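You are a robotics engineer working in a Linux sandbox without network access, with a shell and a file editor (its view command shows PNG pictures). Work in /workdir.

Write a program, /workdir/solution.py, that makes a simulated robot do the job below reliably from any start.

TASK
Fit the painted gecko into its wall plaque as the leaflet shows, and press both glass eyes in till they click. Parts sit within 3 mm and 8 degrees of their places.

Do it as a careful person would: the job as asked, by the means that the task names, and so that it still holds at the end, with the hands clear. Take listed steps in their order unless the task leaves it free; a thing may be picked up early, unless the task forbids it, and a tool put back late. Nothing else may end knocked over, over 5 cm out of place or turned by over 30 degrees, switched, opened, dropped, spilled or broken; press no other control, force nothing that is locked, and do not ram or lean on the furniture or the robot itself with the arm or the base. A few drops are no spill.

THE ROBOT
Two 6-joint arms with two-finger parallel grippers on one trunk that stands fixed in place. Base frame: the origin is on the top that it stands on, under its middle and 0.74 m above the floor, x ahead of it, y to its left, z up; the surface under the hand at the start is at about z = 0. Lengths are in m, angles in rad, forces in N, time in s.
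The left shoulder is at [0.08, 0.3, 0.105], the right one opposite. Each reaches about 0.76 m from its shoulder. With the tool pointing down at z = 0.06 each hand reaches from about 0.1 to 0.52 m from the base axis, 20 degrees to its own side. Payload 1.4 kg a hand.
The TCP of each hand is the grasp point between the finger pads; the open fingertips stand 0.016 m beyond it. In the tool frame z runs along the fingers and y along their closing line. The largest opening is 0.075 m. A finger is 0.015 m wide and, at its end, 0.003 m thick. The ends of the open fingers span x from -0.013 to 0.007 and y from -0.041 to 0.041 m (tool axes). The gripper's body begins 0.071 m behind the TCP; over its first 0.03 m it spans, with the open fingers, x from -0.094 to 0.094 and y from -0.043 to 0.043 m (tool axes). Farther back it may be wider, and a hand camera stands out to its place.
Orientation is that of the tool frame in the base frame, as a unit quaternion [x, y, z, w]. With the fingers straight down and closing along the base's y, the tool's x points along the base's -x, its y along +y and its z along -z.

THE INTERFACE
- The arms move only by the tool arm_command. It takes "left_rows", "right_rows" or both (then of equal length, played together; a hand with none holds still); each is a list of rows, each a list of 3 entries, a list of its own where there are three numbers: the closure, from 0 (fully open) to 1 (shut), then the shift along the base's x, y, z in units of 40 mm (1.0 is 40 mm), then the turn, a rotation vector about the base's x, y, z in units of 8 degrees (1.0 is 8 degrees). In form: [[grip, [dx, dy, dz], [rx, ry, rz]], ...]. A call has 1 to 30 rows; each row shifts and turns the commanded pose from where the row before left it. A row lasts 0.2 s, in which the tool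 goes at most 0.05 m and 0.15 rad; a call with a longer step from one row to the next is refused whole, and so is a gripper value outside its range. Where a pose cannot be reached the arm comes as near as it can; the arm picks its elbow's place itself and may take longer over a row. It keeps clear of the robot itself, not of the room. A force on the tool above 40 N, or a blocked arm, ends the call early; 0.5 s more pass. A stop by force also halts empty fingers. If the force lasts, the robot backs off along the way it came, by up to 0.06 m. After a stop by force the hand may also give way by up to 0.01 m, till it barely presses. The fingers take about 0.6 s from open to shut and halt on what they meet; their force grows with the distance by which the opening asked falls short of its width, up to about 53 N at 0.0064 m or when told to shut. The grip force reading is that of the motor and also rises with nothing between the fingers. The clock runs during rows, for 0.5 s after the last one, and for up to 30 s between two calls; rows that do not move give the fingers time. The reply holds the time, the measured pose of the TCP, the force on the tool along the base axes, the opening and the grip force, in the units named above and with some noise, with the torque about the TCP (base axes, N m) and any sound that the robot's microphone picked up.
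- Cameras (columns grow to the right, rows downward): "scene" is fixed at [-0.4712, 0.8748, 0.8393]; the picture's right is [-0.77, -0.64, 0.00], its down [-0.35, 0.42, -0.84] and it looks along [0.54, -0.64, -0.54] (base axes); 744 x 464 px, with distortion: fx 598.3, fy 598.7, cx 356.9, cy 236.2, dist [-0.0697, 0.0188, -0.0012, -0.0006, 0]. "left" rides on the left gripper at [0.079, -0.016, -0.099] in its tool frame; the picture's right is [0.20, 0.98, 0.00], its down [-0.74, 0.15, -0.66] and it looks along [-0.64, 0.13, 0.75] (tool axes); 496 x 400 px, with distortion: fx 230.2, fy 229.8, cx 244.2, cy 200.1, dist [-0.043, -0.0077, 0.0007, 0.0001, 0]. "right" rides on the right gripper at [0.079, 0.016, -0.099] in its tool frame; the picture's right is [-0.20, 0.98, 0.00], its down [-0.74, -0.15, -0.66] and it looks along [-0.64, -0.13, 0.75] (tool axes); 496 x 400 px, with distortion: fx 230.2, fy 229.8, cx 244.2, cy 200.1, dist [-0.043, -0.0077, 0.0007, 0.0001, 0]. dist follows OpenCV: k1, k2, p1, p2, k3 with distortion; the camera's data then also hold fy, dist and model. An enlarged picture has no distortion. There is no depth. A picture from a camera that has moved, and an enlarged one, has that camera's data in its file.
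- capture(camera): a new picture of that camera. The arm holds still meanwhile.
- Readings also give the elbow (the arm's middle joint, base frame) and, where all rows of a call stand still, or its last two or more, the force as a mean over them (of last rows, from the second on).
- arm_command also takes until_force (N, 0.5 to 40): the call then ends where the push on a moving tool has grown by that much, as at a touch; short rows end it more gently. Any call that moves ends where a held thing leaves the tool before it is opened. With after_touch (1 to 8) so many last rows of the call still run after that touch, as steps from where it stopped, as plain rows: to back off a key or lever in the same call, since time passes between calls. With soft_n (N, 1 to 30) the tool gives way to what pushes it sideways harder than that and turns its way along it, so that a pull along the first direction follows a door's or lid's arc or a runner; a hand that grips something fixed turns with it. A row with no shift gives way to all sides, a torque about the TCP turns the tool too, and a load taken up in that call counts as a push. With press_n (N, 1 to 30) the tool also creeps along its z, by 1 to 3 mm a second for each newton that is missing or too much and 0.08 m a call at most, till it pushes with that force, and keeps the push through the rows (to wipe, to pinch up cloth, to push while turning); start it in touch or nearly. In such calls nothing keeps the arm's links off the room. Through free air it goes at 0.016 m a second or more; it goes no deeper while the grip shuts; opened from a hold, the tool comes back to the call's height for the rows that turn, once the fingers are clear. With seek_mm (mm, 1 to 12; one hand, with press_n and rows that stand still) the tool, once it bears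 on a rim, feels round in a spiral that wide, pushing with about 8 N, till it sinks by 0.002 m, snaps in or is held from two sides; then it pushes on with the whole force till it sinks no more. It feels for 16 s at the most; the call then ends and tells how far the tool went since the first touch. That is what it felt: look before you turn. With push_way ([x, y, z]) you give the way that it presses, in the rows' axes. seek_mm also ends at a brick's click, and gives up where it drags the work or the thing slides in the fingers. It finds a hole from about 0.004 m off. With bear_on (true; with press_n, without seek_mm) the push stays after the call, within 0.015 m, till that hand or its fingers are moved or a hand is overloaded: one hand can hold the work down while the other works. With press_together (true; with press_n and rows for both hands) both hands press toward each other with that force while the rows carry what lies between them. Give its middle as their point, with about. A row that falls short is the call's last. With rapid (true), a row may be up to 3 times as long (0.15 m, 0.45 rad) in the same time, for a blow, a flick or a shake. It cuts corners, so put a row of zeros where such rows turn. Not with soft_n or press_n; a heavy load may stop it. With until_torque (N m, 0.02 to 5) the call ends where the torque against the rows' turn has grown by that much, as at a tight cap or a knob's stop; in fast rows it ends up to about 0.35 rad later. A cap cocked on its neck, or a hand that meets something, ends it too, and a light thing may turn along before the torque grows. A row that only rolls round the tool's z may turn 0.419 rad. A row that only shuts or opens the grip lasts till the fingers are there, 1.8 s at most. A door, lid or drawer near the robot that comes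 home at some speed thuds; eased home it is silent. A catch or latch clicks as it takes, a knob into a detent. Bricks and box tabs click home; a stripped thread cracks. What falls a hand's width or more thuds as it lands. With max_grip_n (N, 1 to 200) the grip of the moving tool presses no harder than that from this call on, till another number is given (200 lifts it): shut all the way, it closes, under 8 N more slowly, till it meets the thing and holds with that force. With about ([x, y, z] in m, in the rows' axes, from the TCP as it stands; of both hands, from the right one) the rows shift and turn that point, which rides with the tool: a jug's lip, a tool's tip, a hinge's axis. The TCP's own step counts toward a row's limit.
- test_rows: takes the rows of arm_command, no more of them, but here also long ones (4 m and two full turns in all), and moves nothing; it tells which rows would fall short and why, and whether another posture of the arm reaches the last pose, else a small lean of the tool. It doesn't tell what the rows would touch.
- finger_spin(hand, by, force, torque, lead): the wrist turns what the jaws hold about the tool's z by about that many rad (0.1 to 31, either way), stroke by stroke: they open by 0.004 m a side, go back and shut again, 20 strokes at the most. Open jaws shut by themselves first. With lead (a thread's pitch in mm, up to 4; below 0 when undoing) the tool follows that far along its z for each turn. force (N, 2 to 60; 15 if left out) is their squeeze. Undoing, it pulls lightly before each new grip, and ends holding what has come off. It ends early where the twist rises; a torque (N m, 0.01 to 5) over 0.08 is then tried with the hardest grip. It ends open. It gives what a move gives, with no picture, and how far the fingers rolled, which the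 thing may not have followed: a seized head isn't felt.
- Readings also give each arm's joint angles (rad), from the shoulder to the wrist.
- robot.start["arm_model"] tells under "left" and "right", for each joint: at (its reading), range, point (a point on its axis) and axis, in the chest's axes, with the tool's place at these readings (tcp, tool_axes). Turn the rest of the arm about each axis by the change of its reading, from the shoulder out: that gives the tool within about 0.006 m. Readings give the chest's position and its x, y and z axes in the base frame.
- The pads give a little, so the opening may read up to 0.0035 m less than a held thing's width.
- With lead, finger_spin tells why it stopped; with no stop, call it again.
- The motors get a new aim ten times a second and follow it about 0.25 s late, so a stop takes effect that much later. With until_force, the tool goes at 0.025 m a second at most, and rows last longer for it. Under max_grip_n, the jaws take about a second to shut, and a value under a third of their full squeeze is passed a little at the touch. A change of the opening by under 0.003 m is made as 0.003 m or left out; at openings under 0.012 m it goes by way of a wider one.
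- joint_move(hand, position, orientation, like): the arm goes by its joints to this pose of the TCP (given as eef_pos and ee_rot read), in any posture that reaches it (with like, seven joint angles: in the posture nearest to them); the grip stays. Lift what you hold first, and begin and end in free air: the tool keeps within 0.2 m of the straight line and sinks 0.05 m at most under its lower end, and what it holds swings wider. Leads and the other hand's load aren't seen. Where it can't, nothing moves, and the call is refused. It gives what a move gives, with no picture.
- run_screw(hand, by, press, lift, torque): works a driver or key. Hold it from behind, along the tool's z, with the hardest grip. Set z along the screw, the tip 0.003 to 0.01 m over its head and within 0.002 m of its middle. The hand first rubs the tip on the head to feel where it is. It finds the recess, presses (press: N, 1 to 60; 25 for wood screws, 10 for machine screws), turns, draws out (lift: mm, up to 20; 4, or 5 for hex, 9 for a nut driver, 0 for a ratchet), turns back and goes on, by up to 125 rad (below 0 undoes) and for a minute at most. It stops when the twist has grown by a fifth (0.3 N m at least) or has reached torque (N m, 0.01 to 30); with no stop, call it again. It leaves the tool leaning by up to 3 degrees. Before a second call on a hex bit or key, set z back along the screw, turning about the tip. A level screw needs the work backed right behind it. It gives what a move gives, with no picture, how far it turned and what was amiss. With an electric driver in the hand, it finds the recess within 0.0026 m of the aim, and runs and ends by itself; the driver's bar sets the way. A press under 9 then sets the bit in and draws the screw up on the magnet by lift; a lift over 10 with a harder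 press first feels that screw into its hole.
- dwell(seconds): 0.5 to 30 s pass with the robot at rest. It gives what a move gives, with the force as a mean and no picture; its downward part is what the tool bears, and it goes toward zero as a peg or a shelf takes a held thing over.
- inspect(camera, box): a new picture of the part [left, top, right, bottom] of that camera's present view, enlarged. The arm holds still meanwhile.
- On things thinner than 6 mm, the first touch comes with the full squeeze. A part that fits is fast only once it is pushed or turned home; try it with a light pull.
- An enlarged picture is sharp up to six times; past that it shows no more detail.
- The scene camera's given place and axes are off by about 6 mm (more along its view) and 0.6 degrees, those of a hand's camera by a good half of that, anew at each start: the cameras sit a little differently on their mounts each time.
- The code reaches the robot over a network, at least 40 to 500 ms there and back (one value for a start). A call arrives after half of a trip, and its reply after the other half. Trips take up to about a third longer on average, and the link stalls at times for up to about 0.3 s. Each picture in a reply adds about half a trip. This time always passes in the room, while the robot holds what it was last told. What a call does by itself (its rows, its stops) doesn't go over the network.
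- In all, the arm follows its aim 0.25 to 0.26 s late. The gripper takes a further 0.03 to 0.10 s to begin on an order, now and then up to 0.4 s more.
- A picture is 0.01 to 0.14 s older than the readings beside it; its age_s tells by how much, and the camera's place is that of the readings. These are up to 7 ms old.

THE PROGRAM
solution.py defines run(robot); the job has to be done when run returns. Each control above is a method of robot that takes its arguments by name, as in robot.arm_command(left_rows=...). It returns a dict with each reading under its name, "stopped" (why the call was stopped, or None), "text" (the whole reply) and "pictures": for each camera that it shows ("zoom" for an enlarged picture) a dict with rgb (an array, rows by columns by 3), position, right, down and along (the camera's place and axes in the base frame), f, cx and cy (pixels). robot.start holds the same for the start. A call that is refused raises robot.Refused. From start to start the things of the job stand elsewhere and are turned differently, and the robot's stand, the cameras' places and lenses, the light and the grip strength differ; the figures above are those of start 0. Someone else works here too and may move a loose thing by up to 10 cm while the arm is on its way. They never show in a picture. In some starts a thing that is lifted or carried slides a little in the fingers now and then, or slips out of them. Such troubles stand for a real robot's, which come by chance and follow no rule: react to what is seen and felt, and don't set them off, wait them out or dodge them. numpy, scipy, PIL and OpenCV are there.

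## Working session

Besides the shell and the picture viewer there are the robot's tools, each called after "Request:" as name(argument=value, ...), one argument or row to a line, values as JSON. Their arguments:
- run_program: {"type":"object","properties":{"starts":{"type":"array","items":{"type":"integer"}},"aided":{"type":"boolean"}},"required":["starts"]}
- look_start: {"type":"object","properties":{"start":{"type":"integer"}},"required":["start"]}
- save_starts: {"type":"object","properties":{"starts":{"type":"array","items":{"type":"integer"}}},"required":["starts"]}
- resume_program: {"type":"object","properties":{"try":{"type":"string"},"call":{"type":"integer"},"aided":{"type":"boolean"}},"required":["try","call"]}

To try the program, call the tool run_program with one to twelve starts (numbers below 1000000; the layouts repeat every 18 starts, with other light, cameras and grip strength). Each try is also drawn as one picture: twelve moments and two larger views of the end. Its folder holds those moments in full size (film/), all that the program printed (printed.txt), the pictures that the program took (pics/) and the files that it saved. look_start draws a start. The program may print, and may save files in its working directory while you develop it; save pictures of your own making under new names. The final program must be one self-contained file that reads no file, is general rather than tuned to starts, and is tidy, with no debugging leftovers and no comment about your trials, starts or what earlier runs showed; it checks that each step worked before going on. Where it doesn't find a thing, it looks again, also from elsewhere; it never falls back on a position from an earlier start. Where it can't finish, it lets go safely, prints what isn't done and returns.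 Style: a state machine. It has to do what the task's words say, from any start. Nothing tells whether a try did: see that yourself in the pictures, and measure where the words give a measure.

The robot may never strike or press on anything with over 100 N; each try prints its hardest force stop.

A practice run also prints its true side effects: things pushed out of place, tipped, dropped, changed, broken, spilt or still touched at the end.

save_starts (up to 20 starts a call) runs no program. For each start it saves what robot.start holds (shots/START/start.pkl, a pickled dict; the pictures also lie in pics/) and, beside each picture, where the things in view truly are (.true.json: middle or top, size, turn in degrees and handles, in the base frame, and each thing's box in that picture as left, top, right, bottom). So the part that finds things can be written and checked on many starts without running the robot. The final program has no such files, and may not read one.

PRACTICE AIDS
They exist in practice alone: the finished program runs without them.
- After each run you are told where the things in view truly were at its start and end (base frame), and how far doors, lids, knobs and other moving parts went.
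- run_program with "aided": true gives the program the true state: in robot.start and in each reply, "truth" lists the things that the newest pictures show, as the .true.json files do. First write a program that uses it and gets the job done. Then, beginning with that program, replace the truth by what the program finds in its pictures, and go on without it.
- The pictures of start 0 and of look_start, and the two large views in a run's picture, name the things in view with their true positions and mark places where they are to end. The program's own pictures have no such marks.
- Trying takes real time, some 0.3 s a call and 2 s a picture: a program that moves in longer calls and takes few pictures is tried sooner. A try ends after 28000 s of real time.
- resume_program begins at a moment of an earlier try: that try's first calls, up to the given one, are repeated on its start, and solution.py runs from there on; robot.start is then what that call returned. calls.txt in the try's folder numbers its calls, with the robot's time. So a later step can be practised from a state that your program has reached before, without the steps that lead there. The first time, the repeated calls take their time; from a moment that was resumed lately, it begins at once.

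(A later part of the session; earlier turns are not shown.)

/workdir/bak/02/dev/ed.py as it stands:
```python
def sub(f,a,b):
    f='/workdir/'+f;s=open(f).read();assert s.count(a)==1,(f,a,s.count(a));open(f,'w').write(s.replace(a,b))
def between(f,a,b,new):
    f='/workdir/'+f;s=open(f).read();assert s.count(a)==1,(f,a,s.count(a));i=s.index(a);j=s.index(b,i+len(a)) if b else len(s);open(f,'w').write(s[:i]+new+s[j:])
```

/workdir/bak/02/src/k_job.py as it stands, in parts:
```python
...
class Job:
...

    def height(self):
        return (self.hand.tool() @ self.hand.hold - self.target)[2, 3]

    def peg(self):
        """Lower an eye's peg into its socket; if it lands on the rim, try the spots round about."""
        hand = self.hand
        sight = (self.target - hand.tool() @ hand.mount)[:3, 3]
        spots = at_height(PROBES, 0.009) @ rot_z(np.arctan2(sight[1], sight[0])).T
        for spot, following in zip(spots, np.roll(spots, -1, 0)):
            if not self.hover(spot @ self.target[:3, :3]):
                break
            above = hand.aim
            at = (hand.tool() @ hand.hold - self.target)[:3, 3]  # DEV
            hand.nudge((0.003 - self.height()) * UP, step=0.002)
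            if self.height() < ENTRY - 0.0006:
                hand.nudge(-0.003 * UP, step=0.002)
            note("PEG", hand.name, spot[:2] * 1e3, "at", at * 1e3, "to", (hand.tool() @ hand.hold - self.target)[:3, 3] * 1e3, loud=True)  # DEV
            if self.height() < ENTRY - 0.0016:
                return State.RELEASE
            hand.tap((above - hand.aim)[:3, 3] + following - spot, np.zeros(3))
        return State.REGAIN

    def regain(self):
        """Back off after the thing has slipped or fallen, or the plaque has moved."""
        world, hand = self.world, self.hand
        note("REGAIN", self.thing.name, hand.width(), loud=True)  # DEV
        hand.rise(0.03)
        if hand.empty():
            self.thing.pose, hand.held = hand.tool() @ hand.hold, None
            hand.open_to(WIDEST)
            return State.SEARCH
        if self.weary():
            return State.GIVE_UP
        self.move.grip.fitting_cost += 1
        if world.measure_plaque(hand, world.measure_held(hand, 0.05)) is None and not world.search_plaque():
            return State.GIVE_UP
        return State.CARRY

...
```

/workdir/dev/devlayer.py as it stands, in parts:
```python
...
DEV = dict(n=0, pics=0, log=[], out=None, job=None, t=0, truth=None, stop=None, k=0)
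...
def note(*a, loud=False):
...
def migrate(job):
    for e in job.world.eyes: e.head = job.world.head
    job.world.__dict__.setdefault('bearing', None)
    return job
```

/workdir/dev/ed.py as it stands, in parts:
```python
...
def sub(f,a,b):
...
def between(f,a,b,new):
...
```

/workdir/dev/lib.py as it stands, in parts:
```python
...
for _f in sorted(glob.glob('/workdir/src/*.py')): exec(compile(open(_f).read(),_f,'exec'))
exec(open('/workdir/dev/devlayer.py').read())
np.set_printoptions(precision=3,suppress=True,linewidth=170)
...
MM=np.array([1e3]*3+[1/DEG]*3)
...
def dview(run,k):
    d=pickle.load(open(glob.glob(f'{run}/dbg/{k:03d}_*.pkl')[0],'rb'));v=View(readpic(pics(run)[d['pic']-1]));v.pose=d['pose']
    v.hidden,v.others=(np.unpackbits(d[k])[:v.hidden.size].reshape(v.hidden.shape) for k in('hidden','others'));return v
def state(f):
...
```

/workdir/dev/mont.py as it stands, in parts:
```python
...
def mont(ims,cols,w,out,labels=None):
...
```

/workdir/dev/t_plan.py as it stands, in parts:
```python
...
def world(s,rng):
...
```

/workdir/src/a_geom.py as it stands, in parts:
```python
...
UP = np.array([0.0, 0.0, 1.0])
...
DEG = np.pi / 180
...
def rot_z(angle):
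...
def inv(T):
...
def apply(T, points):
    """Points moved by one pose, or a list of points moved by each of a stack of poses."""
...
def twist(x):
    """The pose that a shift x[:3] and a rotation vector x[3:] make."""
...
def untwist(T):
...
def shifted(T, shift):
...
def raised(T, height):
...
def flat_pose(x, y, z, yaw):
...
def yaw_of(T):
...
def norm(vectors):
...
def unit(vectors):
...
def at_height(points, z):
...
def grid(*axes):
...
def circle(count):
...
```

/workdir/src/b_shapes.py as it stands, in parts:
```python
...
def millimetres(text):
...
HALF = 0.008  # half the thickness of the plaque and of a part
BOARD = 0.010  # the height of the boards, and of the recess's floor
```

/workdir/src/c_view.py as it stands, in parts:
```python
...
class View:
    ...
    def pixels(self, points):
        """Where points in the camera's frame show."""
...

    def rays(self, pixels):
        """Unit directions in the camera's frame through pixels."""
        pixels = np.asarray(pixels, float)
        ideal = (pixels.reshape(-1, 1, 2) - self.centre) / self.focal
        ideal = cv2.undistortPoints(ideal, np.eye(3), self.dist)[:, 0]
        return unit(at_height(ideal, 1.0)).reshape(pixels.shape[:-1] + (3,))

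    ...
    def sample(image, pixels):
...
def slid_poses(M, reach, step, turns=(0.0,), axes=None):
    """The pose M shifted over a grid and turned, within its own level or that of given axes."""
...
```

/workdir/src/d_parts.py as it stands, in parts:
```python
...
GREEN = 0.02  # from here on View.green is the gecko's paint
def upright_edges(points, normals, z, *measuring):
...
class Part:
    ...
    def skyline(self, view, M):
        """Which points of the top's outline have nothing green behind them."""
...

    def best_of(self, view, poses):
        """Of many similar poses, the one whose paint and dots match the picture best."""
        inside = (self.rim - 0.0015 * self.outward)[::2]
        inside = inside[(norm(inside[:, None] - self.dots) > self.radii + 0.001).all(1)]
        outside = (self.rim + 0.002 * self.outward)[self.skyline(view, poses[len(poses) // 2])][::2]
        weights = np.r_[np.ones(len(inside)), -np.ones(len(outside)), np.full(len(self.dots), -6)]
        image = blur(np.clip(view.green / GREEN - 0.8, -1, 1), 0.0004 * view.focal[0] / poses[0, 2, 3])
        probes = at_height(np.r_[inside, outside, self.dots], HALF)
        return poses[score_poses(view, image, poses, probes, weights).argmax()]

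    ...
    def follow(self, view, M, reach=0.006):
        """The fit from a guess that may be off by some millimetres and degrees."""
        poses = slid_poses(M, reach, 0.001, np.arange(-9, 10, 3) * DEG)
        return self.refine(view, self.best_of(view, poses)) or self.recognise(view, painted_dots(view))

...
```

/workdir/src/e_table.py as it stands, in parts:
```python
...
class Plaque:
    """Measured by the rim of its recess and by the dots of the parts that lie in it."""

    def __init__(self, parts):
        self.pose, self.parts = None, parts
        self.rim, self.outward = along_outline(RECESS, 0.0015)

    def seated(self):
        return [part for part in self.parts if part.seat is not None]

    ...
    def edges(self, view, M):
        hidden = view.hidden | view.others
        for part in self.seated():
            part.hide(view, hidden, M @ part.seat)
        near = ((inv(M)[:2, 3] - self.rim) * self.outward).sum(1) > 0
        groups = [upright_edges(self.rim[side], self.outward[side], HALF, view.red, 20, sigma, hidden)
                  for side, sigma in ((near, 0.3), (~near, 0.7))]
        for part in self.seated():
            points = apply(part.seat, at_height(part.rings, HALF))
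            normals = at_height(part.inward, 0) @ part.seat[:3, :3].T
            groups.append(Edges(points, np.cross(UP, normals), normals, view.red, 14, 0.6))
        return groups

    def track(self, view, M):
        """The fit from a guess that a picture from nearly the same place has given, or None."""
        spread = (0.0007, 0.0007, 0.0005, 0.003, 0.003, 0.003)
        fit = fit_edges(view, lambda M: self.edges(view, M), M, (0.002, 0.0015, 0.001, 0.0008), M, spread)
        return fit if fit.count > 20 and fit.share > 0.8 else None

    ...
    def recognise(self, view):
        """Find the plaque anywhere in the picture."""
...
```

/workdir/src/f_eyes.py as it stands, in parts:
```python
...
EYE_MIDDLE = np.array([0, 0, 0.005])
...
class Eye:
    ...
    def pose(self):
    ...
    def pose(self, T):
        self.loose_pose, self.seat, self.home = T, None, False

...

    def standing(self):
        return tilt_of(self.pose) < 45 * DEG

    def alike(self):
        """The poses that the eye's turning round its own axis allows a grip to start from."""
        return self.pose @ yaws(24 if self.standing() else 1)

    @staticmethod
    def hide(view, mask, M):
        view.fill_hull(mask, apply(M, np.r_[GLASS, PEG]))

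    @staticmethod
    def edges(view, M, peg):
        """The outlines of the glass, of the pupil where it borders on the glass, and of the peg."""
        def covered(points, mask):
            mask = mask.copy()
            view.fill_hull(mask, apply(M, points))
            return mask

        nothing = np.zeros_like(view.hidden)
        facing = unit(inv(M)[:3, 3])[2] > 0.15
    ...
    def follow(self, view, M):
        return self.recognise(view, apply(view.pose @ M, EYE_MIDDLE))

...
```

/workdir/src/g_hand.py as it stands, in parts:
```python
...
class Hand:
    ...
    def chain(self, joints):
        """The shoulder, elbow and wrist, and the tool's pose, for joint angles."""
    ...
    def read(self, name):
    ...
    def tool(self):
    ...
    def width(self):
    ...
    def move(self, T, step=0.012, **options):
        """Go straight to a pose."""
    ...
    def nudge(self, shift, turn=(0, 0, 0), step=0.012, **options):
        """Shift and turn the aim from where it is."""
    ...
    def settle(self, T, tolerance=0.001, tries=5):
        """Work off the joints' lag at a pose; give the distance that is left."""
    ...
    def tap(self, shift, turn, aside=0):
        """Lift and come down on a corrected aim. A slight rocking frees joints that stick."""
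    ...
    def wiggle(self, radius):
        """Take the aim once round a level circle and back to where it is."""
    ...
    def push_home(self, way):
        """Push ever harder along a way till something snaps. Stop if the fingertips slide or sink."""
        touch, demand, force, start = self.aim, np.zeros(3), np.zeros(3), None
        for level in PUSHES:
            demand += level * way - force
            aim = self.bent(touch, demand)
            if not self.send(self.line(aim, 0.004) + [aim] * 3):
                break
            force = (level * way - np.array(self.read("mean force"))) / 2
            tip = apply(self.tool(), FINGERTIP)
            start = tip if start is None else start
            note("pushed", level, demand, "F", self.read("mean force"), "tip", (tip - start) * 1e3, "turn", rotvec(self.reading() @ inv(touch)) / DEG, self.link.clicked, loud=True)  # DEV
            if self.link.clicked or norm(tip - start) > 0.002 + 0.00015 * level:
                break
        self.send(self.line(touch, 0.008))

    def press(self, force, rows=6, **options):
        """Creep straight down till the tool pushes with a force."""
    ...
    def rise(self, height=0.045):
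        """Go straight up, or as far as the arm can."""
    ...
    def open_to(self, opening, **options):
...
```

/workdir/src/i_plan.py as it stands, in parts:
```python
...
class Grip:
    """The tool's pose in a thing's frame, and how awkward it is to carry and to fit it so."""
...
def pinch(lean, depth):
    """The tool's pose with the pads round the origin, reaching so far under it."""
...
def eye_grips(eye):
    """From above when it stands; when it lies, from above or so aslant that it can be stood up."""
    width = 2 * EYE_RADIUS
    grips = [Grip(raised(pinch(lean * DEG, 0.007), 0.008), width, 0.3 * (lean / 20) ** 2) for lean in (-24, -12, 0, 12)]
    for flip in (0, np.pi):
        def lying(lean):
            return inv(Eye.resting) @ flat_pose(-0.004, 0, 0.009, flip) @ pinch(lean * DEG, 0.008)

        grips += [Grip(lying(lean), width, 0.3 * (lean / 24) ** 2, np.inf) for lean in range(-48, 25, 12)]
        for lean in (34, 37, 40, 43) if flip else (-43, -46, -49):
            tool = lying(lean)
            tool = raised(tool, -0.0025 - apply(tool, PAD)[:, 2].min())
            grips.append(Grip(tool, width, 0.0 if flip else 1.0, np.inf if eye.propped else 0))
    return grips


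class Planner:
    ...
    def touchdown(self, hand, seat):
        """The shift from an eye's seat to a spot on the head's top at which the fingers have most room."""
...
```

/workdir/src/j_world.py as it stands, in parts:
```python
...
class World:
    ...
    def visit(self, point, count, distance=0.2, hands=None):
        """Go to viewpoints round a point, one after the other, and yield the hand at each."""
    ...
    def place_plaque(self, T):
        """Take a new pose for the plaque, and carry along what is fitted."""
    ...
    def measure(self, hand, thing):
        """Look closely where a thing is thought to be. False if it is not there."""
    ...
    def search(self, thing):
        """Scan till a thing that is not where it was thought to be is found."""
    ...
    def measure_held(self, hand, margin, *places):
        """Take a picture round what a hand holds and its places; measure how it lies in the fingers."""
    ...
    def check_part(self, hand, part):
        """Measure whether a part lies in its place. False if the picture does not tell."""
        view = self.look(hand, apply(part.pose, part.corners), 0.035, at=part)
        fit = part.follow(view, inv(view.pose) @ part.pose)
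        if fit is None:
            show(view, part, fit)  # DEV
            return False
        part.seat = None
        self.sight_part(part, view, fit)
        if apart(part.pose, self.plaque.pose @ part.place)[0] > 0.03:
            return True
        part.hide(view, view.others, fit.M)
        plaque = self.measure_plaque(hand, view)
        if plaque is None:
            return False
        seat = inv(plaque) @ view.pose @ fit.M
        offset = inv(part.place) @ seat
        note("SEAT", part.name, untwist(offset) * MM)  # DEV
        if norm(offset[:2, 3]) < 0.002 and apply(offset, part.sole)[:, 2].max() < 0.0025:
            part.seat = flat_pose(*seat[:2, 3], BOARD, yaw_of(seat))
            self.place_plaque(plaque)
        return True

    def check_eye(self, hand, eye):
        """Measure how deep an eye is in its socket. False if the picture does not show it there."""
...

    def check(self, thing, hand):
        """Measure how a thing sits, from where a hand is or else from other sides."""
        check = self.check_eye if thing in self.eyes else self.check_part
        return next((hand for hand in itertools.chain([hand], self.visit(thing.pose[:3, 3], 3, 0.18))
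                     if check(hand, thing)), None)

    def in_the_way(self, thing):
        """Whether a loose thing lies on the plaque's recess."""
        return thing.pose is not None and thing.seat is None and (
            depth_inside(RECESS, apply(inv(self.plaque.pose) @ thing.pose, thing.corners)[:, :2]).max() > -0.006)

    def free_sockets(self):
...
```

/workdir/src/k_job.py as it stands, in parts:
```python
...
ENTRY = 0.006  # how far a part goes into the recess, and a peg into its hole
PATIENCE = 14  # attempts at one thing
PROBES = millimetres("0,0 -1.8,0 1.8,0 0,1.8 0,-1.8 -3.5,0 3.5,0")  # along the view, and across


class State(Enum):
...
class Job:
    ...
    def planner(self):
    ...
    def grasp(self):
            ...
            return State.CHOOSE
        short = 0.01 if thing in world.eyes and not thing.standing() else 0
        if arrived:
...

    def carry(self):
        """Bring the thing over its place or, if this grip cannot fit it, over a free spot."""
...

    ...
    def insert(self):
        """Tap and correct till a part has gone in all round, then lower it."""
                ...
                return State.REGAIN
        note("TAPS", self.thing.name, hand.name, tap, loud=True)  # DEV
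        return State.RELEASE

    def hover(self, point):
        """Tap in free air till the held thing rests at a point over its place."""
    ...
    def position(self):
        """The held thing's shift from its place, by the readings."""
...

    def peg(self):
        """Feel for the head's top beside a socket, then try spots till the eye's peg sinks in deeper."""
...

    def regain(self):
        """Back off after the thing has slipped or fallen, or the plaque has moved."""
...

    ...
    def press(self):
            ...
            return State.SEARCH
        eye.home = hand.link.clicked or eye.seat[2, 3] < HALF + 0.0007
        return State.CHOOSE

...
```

View /workdir/v/a.png

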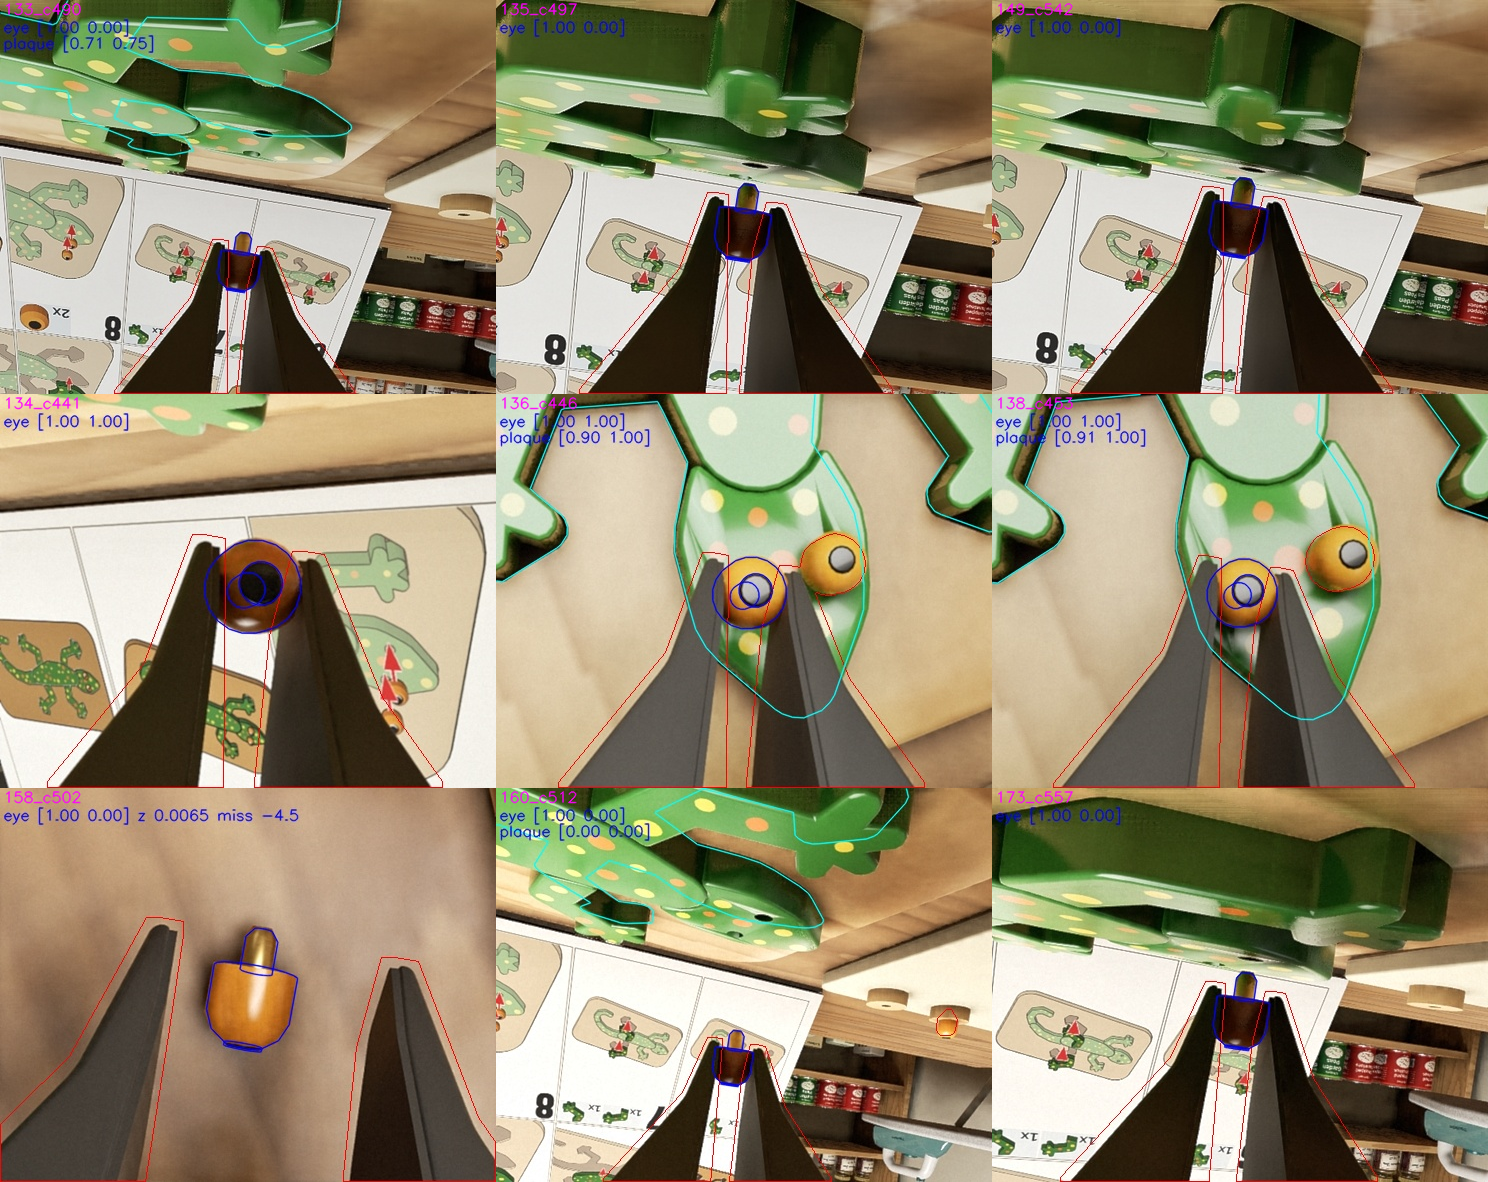

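```bash
cd /workdir; for r in 017_start4 019_start0 019_start3 019_start5 019_start6; do echo $r; grep -E "plan eye|ground|RIM|PEG l|PEG r|width 0.01[0-9]* 0.0120|== GRASP eye|onward|REGAIN eye 0" runs/$r/log.txt | awk '/plan eye/{p=$0;next} /GRASP eye/{print p;e=1;next} e' | cut -c1-110 | awk '/PEG/{q=$0;n++;next} {if(q){print q, "n="n;q="";n=0}; print} END{if(q)print q,"n="n}' | grep -v -E "onward.*w[2-9]|width" | head -30; done
```

```text
017_start4
446 t637 plan eye left final c3.6 lean-43 w12 gap2
452 t648 ground [0.39 -0.04 -0.81] [-2.30 1.50 3.70]
455 t651 onward left final c0.3 lean0 w12 gap0
463 t668 RIM [0.27 4.98 8.73] [-1.90 0.40 2.70]
468 t674 PEG left [0.00 0.00] at [-0.17 -0.24 12.01] to [0.25 0.27 5.80] n=1
487 t702 plan eye left final c0.3 lean-12 w12 gap7
497 t716 onward left final c0.1 lean0 w12 gap0
505 t728 RIM [0.88 4.87 8.20] [0.90 -1.70 3.60]
516 t744 PEG left [0.00 0.00] at [-0.74 0.03 9.37] to [-1.17 1.06 4.19] n=1
553 t797 plan eye left final c0.3 lean-45 w12 gap7
562 t810 plan eye left final c0.3 lean-45 w12 gap7
571 t822 plan eye left final c0.3 lean-45 w12 gap7
580 t834 plan eye left final c0.3 lean-45 w12 gap7
589 t847 plan eye left final c0.3 lean-45 w12 gap7
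598 t859 plan eye left final c0.3 lean-45 w12 gap7
610 t876 plan eye left final c0.4 lean0 w12 gap7
619 t889 onward left final c0.3 lean0 w12 gap0
623 t891 REGAIN eye 0.0105
629 t899 onward left final c1.2 lean0 w12 gap0
638 t916 RIM [1.78 -5.64 4.84] [1.20 0.60 1.00]
652 t933 PEG left [0.00 0.00] at [0.29 0.61 8.59] to [-0.01 0.89 -0.21] n=1
675 t963 plan eye left final c0.3 lean-45 w12 gap7
684 t975 plan eye left final c0.3 lean-45 w12 gap7
693 t987 plan eye left final c0.3 lean-45 w12 gap7
702 t1000 plan eye left final c0.3 lean-45 w12 gap7
019_start0
359 t542 plan eye left final c1.5 lean-43 w12 gap7
365 t553 ground [0.50 -0.92 -0.83] [-4.00 -0.30 5.80]
368 t556 onward left final c0.2 lean0 w12 gap0
372 t563 REGAIN eye 0.0107
378 t572 onward left final c1.2 lean0 w12 gap0
388 t588 RIM [1.42 1.97 4.94] [-2.50 -1.20 2.30]
391 t590 REGAIN eye 0.0107
394 t593 onward left final c2.2 lean0 w12 gap0
401 t600 REGAIN eye 0.0107
407 t609 onward left stop(0.28,0.18) c2.6 lean0 w12 gap0
421 t636 plan eye left final c0.4 lean37 w12 gap7
429 t649 ground [1.09 -0.97 -0.09] [-0.70 0.00 4.20]
432 t652 onward left final c0.2 lean0 w12 gap0
440 t668 RIM [1.48 5.52 6.65] [0.50 -1.00 1.40]
459 t697 PEG left [-1.79 -0.15] at [-1.39 -0.31 9.14] to [-1.05 -0.92 3.46] n=2
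481 t734 plan eye left final c0.2 lean0 w12 gap7
489 t746 onward left final c0.1 lean0 w12 gap0
497 t763 RIM [0.08 6.30 6.30] [0.70 -1.00 3.30]
503 t772 PEG left [0.00 0.00] at [0.35 0.18 9.18] to [0.22 0.61 1.73] n=1
543 t831 onward right stop(0.18,-0.06) c11.7 lean0 w12 gap0
592 t895 onward right final c0.1 lean0 w12 gap0
660 t997 onward right stop(0.18,-0.12) c12.0 lean0 w14 gap0
834 t1233 onward right final c0.3 lean0 w14 gap0
875 t1287 onward left final c0.1 lean0 w13 gap0
919 t1344 onward right final c0.1 lean0 w14 gap0
999 t1448 onward right stop(0.18,-0.04) c11.7 lean0 w14 gap0
1020 t1479 onward right stop(0.18,-0.12) c12.0 lean0 w14 gap0
1069 t1546 onward right final c0.1 lean0 w14 gap0
1096 t1581 onward right final c0.3 lean0 w14 gap0
1134 t1634 onward left final c0.1 lean0 w13 gap0
019_start3
448 t521 plan eye left stop(0.28,0.20) c2.6 lean0 w12 gap7
456 t531 ground [0.3556 -0.1880 0.0387] [1.60 -1.50 5.10]
459 t534 onward left stop(0.28,0.20) c2.5 lean0 w12 gap0
474 t552 plan eye left final c0.4 lean37 w12 gap7
484 t564 ground [0.34 -0.63 1.62] [0.80 -0.50 6.70]
487 t566 onward left final c0.2 lean0 w12 gap0
495 t579 RIM [7.85 -1.18 6.61] [-0.50 1.00 1.60]
544 t644 PEG left [-3.42 -0.75] at [-3.44 -0.36 10.63] to [-2.76 -1.06 3.30] n=6
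568 t676 plan eye left final c0.4 lean0 w12 gap7
583 t693 plan eye left final c0.4 lean0 w12 gap7
598 t709 plan eye left final c0.4 lean0 w12 gap7
609 t721 plan eye left final c0.4 lean-12 w12 gap7
618 t731 onward left final c0.2 lean0 w12 gap0
626 t742 RIM [0.16 4.35 5.08] [1.20 -1.80 2.70]
638 t757 PEG left [0.00 0.00] at [0.52 0.54 7.92] to [-0.81 0.15 3.31] n=1
019_start5
340 t373 plan eye left stop(0.40,0.24) c3.4 lean-24 w12 gap7
351 t387 ground [0.19 -0.05 0.99] [2.50 -2.20 4.00]
354 t390 onward left stop(0.40,0.24) c2.9 lean0 w12 gap0
367 t408 plan eye left final c0.4 lean37 w12 gap7
373 t416 ground [2.17 0.56 -1.64] [0.60 0.00 2.20]
376 t418 onward left final c0.2 lean0 w12 gap0
384 t431 RIM [7.61 -0.58 6.21] [-1.30 -1.70 3.70]
388 t436 PEG left [0.00 0.00] at [-0.28 0.26 9.26] to [0.68 0.59 1.75] n=1
432 t486 plan eye left final c6.5 lean-46 w12 gap2
438 t494 ground [0.93 -0.27 0.59] [-1.60 1.70 4.40]
441 t497 onward left final c0.3 lean0 w12 gap0
449 t509 RIM [-0.70 4.65 4.04] [-0.50 0.40 1.80]
512 t591 PEG left [-3.40 -0.84] at [-3.22 -1.12 7.25] to [-4.30 -3.52 5.88] n=7
512 t591 REGAIN eye 0.0106
514 t593 onward left stop(0.26,0.22) c2.7 lean0 w12 gap0
528 t615 plan eye left final c0.4 lean40 w12 gap7
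537 t626 ground [1.10 -1.08 1.32] [-0.40 0.00 4.90]
540 t629 onward left final c0.1 lean0 w12 gap0
548 t643 RIM [1.00 5.61 5.77] [-1.90 0.40 1.60]
553 t651 PEG left [0.00 0.00] at [0.14 0.20 8.42] to [0.38 -0.03 3.36] n=1
019_start6
454 t670 plan eye left stop(0.22,0.06) c11.8 lean0 w12 gap7
460 t680 ground [-0.01 0.79 -0.23] [1.30 1.30 4.90]
463 t683 onward left stop(0.22,0.06) c11.7 lean0 w12 gap0
477 t707 plan eye left stop(0.22,0.14) c2.8 lean0 w12 gap7
482 t716 ground [0.49 1.04 0.01] [0.20 -1.20 4.20]
485 t720 onward left stop(0.22,0.14) c2.7 lean0 w12 gap0
500 t740 plan eye left final c0.5 lean37 w12 gap7
506 t751 ground [0.17 -0.09 2.86] [-1.00 0.80 3.10]
509 t754 onward left final c0.2 lean0 w12 gap0
517 t771 RIM [9.99 -1.55 7.23] [1.00 -1.10 2.60]
558 t839 PEG left [-3.26 -1.28] at [-2.92 -1.15 10.21] to [-2.51 -0.86 3.71] n=6
579 t872 plan eye left final c0.3 lean0 w12 gap7
591 t888 plan eye left final c0.3 lean0 w12 gap7
598 t898 onward left final c0.1 lean0 w12 gap0
606 t910 RIM [3.31 6.12 7.74] [2.00 -1.00 4.50]
616 t924 PEG left [0.00 0.00] at [0.32 -0.02 10.75] to [-0.67 0.47 4.27] n=1
664 t985 onward left final c0.1 lean0 w14 gap0
```

```bash
cd /workdir; awk '$1>=565 && $1<=618' runs/019_start3/log.txt | cut -c1-150; awk '$1>=576 && $1<=598' runs/019_start6/log.txt | cut -c1-150
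```

```text
565 t674 == CHOOSE eye
565 t674 == APPROACH eye
565 t674 plan eye left final c0.4 lean0 w12 gap7
566 t674 go left [0.4341 0.2117 0.0801] 1
568 t676   saw 153 eye [1.00 1.00] z 0.0179 miss 0.6 [0.4475 0.2327 0.0187] yaw -0.0 tilt 0.7 [62 20 0]
568 t676 plan eye left final c0.4 lean0 w12 gap7
568 t676 == GRASP eye
570 t679   saw 154 eye [1.00 1.00] z 0.0179 miss 0.5 [0.4479 0.2336 0.0179] yaw 1.2 tilt 0.9 [61 22 0]
570 t679 correction [-0.46 0.03 0.01 0.00 0.00 0.00]
577 t687 at pick [-0.0421 0.2222 -0.4283] [-0.17 0.15 0.43 0.21 -0.13 -0.12]
578 t688 width 0.0218 0.0120
580 t691 == CHOOSE eye
580 t691 == APPROACH eye
580 t691 plan eye left final c0.4 lean0 w12 gap7
581 t691 go left [0.4413 0.2090 0.0799] 1
583 t693   saw 155 eye [1.00 1.00] z 0.0174 miss 1.9 [0.4474 0.2289 0.0188] yaw -0.2 tilt 0.8 [61 20 0]
583 t693 plan eye left final c0.4 lean0 w12 gap7
583 t693 == GRASP eye
585 t695   saw 156 eye [1.00 1.00] z 0.0180 miss 0.3 [0.4474 0.2310 0.0179] yaw -1.9 tilt 1.1 [61 21 0]
585 t695 correction [-1.08 0.30 -0.53 0.00 0.00 0.00]
592 t703 at pick [-0.01 -0.02 -1.44] [0.03 0.01 1.44 -0.30 0.22 0.09]
593 t704 width 0.0231 0.0120
595 t707 == CHOOSE eye
595 t707 == APPROACH eye
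595 t707 plan eye left final c0.4 lean0 w12 gap7
596 t707 go left [0.4474 0.2055 0.0800] 1
598 t709   saw 157 eye [1.00 1.00] z 0.0178 miss 0.9 [0.4474 0.2289 0.0180] yaw 0.6 tilt 1.4 [60 21 0]
598 t709 plan eye left final c0.4 lean0 w12 gap7
598 t709 == GRASP eye
600 t711   saw 158 eye [1.00 1.00] z 0.0181 miss -0.5 [0.4475 0.2312 0.0184] yaw 0.6 tilt 1.4 [60 21 0]
600 t711 correction [-2.37 -0.02 -0.24 0.00 0.00 0.00]
603 t715 at pick [0.1791 0.0200 0.1640] [-0.02 -0.18 -0.16 0.23 -0.28 0.20]
604 t716 width 0.0231 0.0120
606 t719 == CHOOSE eye
606 t719 == APPROACH eye
606 t719 plan eye left final c0.5 lean-12 w12 gap7
607 t719 go left [0.4474 0.2050 0.0812] 1
609 t721   saw 159 eye [1.00 1.00] z 0.0179 miss 0.4 [0.4471 0.2291 0.0189] yaw -2.9 tilt 1.1 [59 16 0]
609 t721 plan eye left final c0.4 lean-12 w12 gap7
609 t721 == GRASP eye
611 t723   saw 160 eye [1.00 1.00] z 0.0186 miss -2.7 [0.4476 0.2312 0.0193] yaw -2.7 tilt 0.9 [59 15 0]
611 t723 correction [-1.97 -0.48 -0.24 0.00 0.00 0.00]
615 t728 at pick [0.0645 -0.1183 -0.5401] [0.23 -0.06 0.50 0.34 -0.22 -0.05]
616 t729 width 0.0105 0.0120
618 t731   saw 161 eye [1.00 1.00]  [0.4465 0.2313 0.0578] yaw 90.0 tilt 0.3 [8 12 0]
618 t731 hold change [-0.93 0.25 -0.95 0.13 0.04 -0.00]
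618 t731 == CARRY eye
618 t731 onward left final c0.2 lean0 w12 gap0
576 t869 == CHOOSE eye
576 t869 == APPROACH eye
576 t869 plan eye left final c0.3 lean0 w12 gap7
577 t869 go left [0.4416 0.2975 0.0800] 1
579 t872   saw 177 eye [1.00 1.00] z 0.0180 miss 0.9 [0.4484 0.3196 0.0180] yaw 0.8 tilt 1.4 [60 21 0]
579 t872 plan eye left final c0.3 lean0 w12 gap7
579 t872 == GRASP eye
581 t874   saw 178 eye [1.00 1.00] z 0.0180 miss 0.3 [0.4484 0.3207 0.0179] yaw -1.5 tilt 1.4 [61 25 0]
581 t874 correction [-0.94 0.27 -0.02 0.00 0.00 0.00]
585 t881 at pick [-0.91 0.02 -0.45] [0.22 0.88 0.45 -0.12 -0.04 0.02]
586 t882 width 0.0222 0.0120
588 t886 == CHOOSE eye
588 t886 == APPROACH eye
588 t886 plan eye left final c0.4 lean0 w12 gap7
589 t886 go left [0.4484 0.2952 0.0800] 1
591 t888   saw 179 eye [1.00 1.00] z 0.0179 miss 0.9 [0.4487 0.3190 0.0182] yaw 0.2 tilt 1.4 [61 20 0]
591 t888 plan eye left final c0.3 lean0 w12 gap7
591 t888 == GRASP eye
593 t890   saw 180 eye [1.00 1.00] z 0.0181 miss -0.4 [0.4481 0.3206 0.0180] yaw -0.5 tilt 1.2 [62 22 0]
593 t890 correction [-1.26 0.57 -0.18 0.00 0.00 0.00]
595 t894 at pick [0.48 0.34 0.78] [-0.34 -0.48 -0.78 0.11 -0.36 -0.16]
596 t896 width 0.0106 0.0120
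598 t898   saw 181 eye [1.00 1.00]  [0.4483 0.3215 0.0555] yaw 90.1 tilt 0.3 [15 18 0]
598 t898 hold change [0.35 0.23 0.31 -0.26 0.09 -0.00]
598 t898 == CARRY eye
598 t898 onward left final c0.1 lean0 w12 gap0
```

```bash
cd /workdir; cat dev/ed.py; sed -n 1,175p src/a_geom.py | grep -n "^def \|^[A-Z_, ]* = \|^import\|^from"; python3 - <<'E'
import sys; sys.path.insert(0,'dev')
from ed import *
# parts: guard, glare-aware landmarks
sub('d_parts','''    def best_of(self, view, poses):
        """Of many similar''','''    def landmarks(self, view, plaque):
        """The dots and the outline of the fitted part in the plaque's frame, but for those lost in glare."""
        M, groups = plaque @ self.seat, []
        sky = self.skyline(view, M)
        for points, normals, side, z, *measuring in (
                (self.rings, self.inward, -1, HALF, view.red, 14, 0.6),
                (self.rim[sky], -self.outward[sky], 1, HALF - 0.0004, view.leaf, 12, 1.0)):
            paint = view.pixels(apply(M, at_height(points + side * 0.0012 * normals, HALF)))
            keep = view.sample(view.green, paint) > GREEN
            groups.append(upright_edges(apply(self.seat, at_height(points[keep], 0))[:, :2],
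                                        normals[keep] @ self.seat[:2, :2].T, BOARD + z, *measuring))
        return groups

    def best_of(self, view, poses):
        """Of many similar''')
sub('d_parts','''        poses = slid_poses(M, reach, 0.001, np.arange(-9, 10, 3) * DEG)
        return self.refine''','''        if not view.faces(M):
            return None
        poses = slid_poses(M, reach, 0.001, np.arange(-9, 10, 3) * DEG)
        return self.refine''')
sub('c_view','''    def rays(self, pixels):''','''    @staticmethod
    def faces(M):
        """Whether a pose in the camera's frame is before the lens."""
        return M[2, 3] > 0.3 * norm(M[:3, 3])

    def rays(self, pixels):''')
sub('f_eyes','''        return self.recognise(view, apply(view.pose @ M, EYE_MIDDLE))''','''        return self.recognise(view, apply(view.pose @ M, EYE_MIDDLE)) if view.faces(M) else None''')
between('e_table','''        for part in self.seated():
            points = apply(part.seat''','''    def track(''','''        return groups + [group for part in self.seated() for group in part.landmarks(view, M)]

''')
sub('e_table','by the dots of the parts that lie in it','by the parts that lie in it')
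E
grep -n "def track" -B12 src/e_table.py; cat dev/t_held.py | head -30
```

```text
import glob
def _f(f): return '/workdir/'+f if '/' in f else glob.glob('/workdir/src/'+f+'*')[0]
def sub(f,a,b):
    f=_f(f);s=open(f).read();assert s.count(a)==1,(f,a,s.count(a));open(f,'w').write(s.replace(a,b))
def between(f,a,b,new):
    f=_f(f);s=open(f).read();assert s.count(a)==1,(f,a,s.count(a));i=s.index(a);j=s.index(b,i+len(a)) if b else len(s);open(f,'w').write(s[:i]+new+s[j:])
3:import copy
4:import itertools
5:import re
6:from collections import Counter
7:from dataclasses import dataclass
8:from enum import Enum, auto
9:from functools import cached_property
11:import cv2
12:import numpy as np
13:from scipy import ndimage
14:from scipy.optimize import least_squares
15:from scipy.spatial import KDTree
16:from scipy.spatial.transform import Rotation
23:UP = np.array([0.0, 0.0, 1.0])
24:DOWN = np.diag([-1.0, 1.0, -1.0])  # the tool's axes with the fingers straight down
25:DEG = np.pi / 180
28:def pose(rotation=np.eye(3), position=(0, 0, 0)):
35:def rot(vector):
39:def rot_about(axis, angle):
48:def rot_x(angle):
52:def rot_y(angle):
56:def rot_z(angle):
60:def rotvec(T):
64:def inv(T):
69:def apply(T, points):
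75:def twist(x):
80:def untwist(T):
84:def shifted(T, shift):
88:def raised(T, height):
92:def flat_pose(x, y, z, yaw):
96:def levelled(T):
100:def yaw_of(T):
104:def tilt_of(T):
108:def apart(A, B):
113:def norm(vectors):
117:def unit(vectors):
121:def swing(start, end):
127:def at_height(points, z):
131:def grid(*axes):
135:CUBE = grid(*[(-1, 1)] * 3)
138:def circle(count):
143:def rectangle(length, width):
147:def along_outline(polygon, spacing):
158:def depth_inside(polygon, points):
164:def filled(polygon, spacing):
170:def yaws(count):
105-    def darkness(self, view):
106-        return np.where(view.green > GREEN, 0.5, 1.0).astype(np.float32) * view.red
107-
108-    def edges(self, view, M):
109-        hidden = view.hidden | view.others
110-        for part in self.seated():
111-            part.hide(view, hidden, M @ part.seat)
112-        near = ((inv(M)[:2, 3] - self.rim) * self.outward).sum(1) > 0
113-        groups = [upright_edges(self.rim[side], self.outward[side], HALF, view.red, 20, sigma, hidden)
114-                  for side, sigma in ((near, 0.3), (~near, 0.7))]
115-        return groups + [group for part in self.seated() for group in part.landmarks(view, M)]
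116-
117:    def track(self, view, M):
from lib import *
run='runs/011_start1'
ims=[]
for k,st in((50,'0168_CARRY'),(51,'0168_CARRY'),(66,'0230_CARRY'),(67,'0230_CARRY'),(69,'0230_CARRY'),(73,'0230_CARRY'),(79,'0230_CARRY'),(61,'0207_CARRY')):
    job=state(f'{run}/state/{st}.pkl');h=job.hand;v=dview(run,k);v.hidden=np.zeros_like(v.hidden)
    for finger in fingers_at(FINGER,.011):
        for piece in(finger[:2],finger[1:]): v.fill_hull(v.hidden,apply(inv(h.mount),piece.reshape(-1,3)))
    size=2*int(.006*v.focal[0]+.5)+1;v.hidden=cv2.dilate(v.hidden,np.ones((size,size),np.uint8))
    M=inv(h.mount)@(h.hold if k!=61 else inv(job.move.grip.tool));f=job.thing.follow_held(v,M)
    im=v.rgb[:,:,::-1].astype(np.uint8).copy();im=np.clip(255*(im/255)**.6,0,255).astype(np.uint8)
    if f:
        print(k,untwist(inv(M)@f.M)*MM,f.counts,np.round(f.shares,2))
        for P in(GLASS,PEG): cv2.polylines(im,[np.rint(cv2.convexHull(v.pixels(apply(f.M,P)).astype(np.float32))*8).astype(np.int32)],True,(255,0,0),1,cv2.LINE_AA,3)
    else: print(k,None)
    c=v.pixels(M[:3,3]).astype(int);ims+=[np.vstack([im[c[1]-70:c[1]+90,c[0]-70:c[0]+70],u8(v.amber,0,.7)[c[1]-70:c[1]+90,c[0]-70:c[0]+70]])]
mont(ims,8,200,'v/a.png')
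```

```bash
cd /workdir; python3 - <<'E'
import sys; sys.path.insert(0,'dev')
from ed import *
between('j_world','''        seat = inv(plaque) @ view.pose @ fit.M
''','''    def check_eye(''','''        seat, lens = inv(plaque) @ view.pose @ fit.M, (inv(plaque) @ view.pose)[:3, 3]
        note("SEAT raw", part.name, untwist(inv(part.place) @ seat) * MM)  # DEV
        stretch = (BOARD - lens[2]) / (seat[2, 3] - lens[2]) - 1  # a picture tells the distance least well
        seat = shifted(seat, stretch * (seat[:3, 3] - lens))
        offset = inv(part.place) @ seat
        note("SEAT", part.name, untwist(offset) * MM, stretch)  # DEV
        if abs(stretch) < 0.025 and norm(offset[:3, 3]) < 0.002 and np.ptp(apply(offset, part.sole)[:, 2]) < 0.004:
            part.seat = flat_pose(*seat[:2, 3], BOARD, yaw_of(seat))
            self.place_plaque(plaque)
        return True

''')
between('j_world','''    def check(self, thing, hand):''','''    def in_the_way(''','''    def check(self, thing, hand):
        """Measure how a thing sits; a fault takes a second view to confirm. Give the hand that saw it, or None."""
        check, witness = self.check_eye if thing in self.eyes else self.check_part, None
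        for hand in itertools.chain([hand], self.visit(thing.pose[:3, 3], 3, 0.18)):
            if check(hand, thing):
                if witness or thing.seat is not None:
                    return hand
                witness = hand
        return witness

''')
sub('i_plan','''Grip(raised(pinch(lean * DEG, 0.007), 0.008), width''','''Grip(raised(pinch(lean * DEG, 0.005), 0.0073), width''')
sub('k_job','''PROBES = millimetres("0,0 -1.8,0 1.8,0 0,1.8 0,-1.8 -3.5,0 3.5,0")  # along the view, and across
''','''PROBES = 0.0017 * grid(range(-3, 4), range(-1, 2))  # spots round a socket: along the view, and across
''')
between('k_job','''        short = 0.01 if thing in world.eyes''','''    def carry(self):''','''        lying = thing in world.eyes and not thing.standing()
        arrived = arrived and self.descend(pick, 0.01 * lying)
        if arrived and lying:  # it is so low that the fingertips feel for the ground under it
            hand.press(3, rows=8)
            note("ground", (hand.tool() - pick)[:3, 3] * 1e3, hand.read("force"))  # DEV
            pick = raised(pick, 0.3 * (hand.tool()[2, 3] - pick[2, 3] + 0.001))
        note("at pick", (hand.tool() - pick)[:3, 3] * 1e3, untwist(inv(pick) @ hand.tool()) * MM)  # DEV
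        if arrived and self.shut(pick):
            hand.held, hand.link.clicked = thing, False
            hand.rise()
            world.measure_held(hand, 0.02)
            return State.CARRY
        world.setbacks.append((hand, pick, 2))
        hand.rise()
        return State.CHOOSE

    def descend(self, pick, height):
        self.hand.settle(raised(pick, 0.02), 0.0012)
        return (self.hand.nudge((height - 0.02) * UP, step=0.006)
                and self.hand.settle(raised(pick, height), 0.0012, 3) < 0.005)

    def shut(self, pick):
        """Shut the fingers, and again a little higher if they catch something wider, such as a holder."""
        hand, grip = self.hand, self.move.grip
        for _ in range(2):
            miss = untwist(inv(hand.tool()) @ pick) * (1, 0, 1, 0, 1, 0)  # the pads take out the rest
            hand.hold = twist(miss) @ inv(grip.tool)
            hand.open_to(0)
            note("width", hand.width(), grip.width)  # DEV
            excess = hand.width() - grip.width
            if -0.0055 < excess < 0.003:
                return True
            hand.open_to(grip.width + max(excess, 0) + 2 * self.move.gap)
            if excess < 0 or self.thing in self.world.parts:
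                break
            pick = raised(pick, 0.0025)
            hand.settle(pick)
        return False

''')
between('k_job','''    def peg(self):''','''    def regain(self):''','''    def height(self):
        return (self.hand.tool() @ self.hand.hold)[2, 3]

    def probes(self):
        """Spots round a socket, the likeliest first: the flatter the view, the more doubt there is along it."""
        x, y, _ = unit((self.target - self.hand.tool() @ self.hand.mount)[:3, 3])
        order = np.argsort(norm(PROBES / (1 + 2 * np.hypot(x, y), 1)), kind="stable")
        return at_height(PROBES[order[:9]], 0) @ rot_z(np.arctan2(y, x)).T

    def peg(self):
        """Feel for the head's top beside a socket, then try spots till the eye's peg sinks in deeper."""
        hand = self.hand
        home = hand.aim[:3, 3] - self.position()
        beside = self.planner().touchdown(hand, self.target)
        for height in (ENTRY + 0.004, ENTRY - 0.004):
            hand.nudge(home + beside + height * UP - hand.aim[:3, 3], step=0.002)
        rim = self.height()
        note("RIM", self.position() * 1e3, hand.read("force"))  # DEV
        for spot in self.probes():
            spot = spot + (rim + 0.003 - self.target[2, 3]) * UP
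            hand.tap(home + spot - hand.aim[:3, 3], np.zeros(3))
            if not self.hover(spot @ self.target[:3, :3]):
                return State.REGAIN
            home = hand.aim[:3, 3] - self.position()
            at = self.position()  # DEV
            hand.nudge((rim - 0.0045 - self.height()) * UP, step=0.002)
            for radius in (0.0015, 0.003):
                note("  landed", self.position() * 1e3, (self.height() - rim) * 1e3, hand.read("force"))  # DEV
                if self.height() > rim - 0.0025:
                    hand.wiggle(radius)
            note("PEG", hand.name, spot[:2] * 1e3, "at", at * 1e3, "to", self.position() * 1e3, (self.height() - rim) * 1e3)  # DEV
            if self.height() < rim - 0.0017:
                return State.RELEASE
        self.move.grip.fitting_cost += 3
        return State.REGAIN

''')
sub('k_job','''        eye.home = hand.link.clicked or eye.seat[2, 3] < HALF + 0.0007
''','''        eye.presses += 1
        eye.home = hand.link.clicked or eye.presses > 2 and eye.seat[2, 3] < HALF + 0.0005
''')
sub('f_eyes','''        self.loose_pose, self.seat, self.home = T, None, False''','''        self.loose_pose, self.seat, self.home, self.presses = T, None, False, 0''')
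sub('g_hand','''self.link.clicked, loud=True)''','''self.link.clicked)''')
sub('k_job','''hand.name, tap, loud=True)''','''hand.name, tap, loud=tap > 5)''')
sub('dev/devlayer.py',"    for e in job.world.eyes: e.head = job.world.head\n","    for e in job.world.eyes: e.head = job.world.head; e.__dict__.setdefault('presses', 0)\n")
E
cat > dev/t_plq.py <<'E'
from lib import *
import re
run=sys.argv[1]
states=sorted(glob.glob(run+'/state/*.pkl'))
ims=[]
for k in map(int,sys.argv[2:]):
    c=int(re.search(r'_c(\d+)',glob.glob(f'{run}/dbg/{k:03d}_*.pkl')[0]).group(1))
    st=[s for s in states if int(s.split('/')[-1][:4])<c][-1]
    job=state(st);w=job.world;v=dview(run,k)
    if job.hand and job.hand.held: job.hand.held.hide(v,v.hidden,inv(job.hand.mount)@job.hand.hold)
    t=time.time();M=inv(v.pose)@w.plaque.pose;f=w.plaque.follow(v,M)
    print(k,st[-20:],f and (untwist(inv(M)@f.M)*MM,f.count,round(f.share,2)),round(time.time()-t,2))
    im=v.rgb[:,:,::-1].astype(np.uint8).copy()
    if f:
        for g in w.plaque.edges(v,f.M):
            p,a,fd,h=g.measure(v,f.M,.0008)
            for q,hh in zip(v.pixels(apply(f.M,p)),h): cv2.circle(im,tuple(np.rint(q).astype(int)),1,(255,0,0) if hh else (0,0,255),-1)
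    ims.append(im)
mont(ims,3,496,'v/a.png')
E
python3 dev/t_plq.py runs/019_start0 108 109 113 117 118 121
```

```text
108 state/0370_ALIGN.pkl (array([-0.553, -2.249,  1.977,  0.557, -0.467,  0.101]), 101, np.float64(0.79)) 0.18
109 state/0370_ALIGN.pkl (array([-1.   , -1.208, -0.691,  1.282,  0.604,  0.529]), 763, np.float64(0.72)) 0.23
113 state/0380_ALIGN.pkl (array([ 0.104, -2.993,  2.014,  0.642, -0.503, -0.438]), 69, np.float64(0.91)) 0.15
117 0/state/0386_PEG.pkl (array([-0.778, -1.869,  1.502,  0.189, -0.709, -1.102]), 111, np.float64(0.96)) 0.15
118 0/state/0386_PEG.pkl (array([-0.719, -0.233, -0.644,  0.994,  0.485, -0.163]), 842, np.float64(0.69)) 0.24
121 state/0396_ALIGN.pkl (array([-1.412, -0.429,  1.3  ,  0.548, -0.355, -0.509]), 118, np.float64(0.95)) 0.16
```

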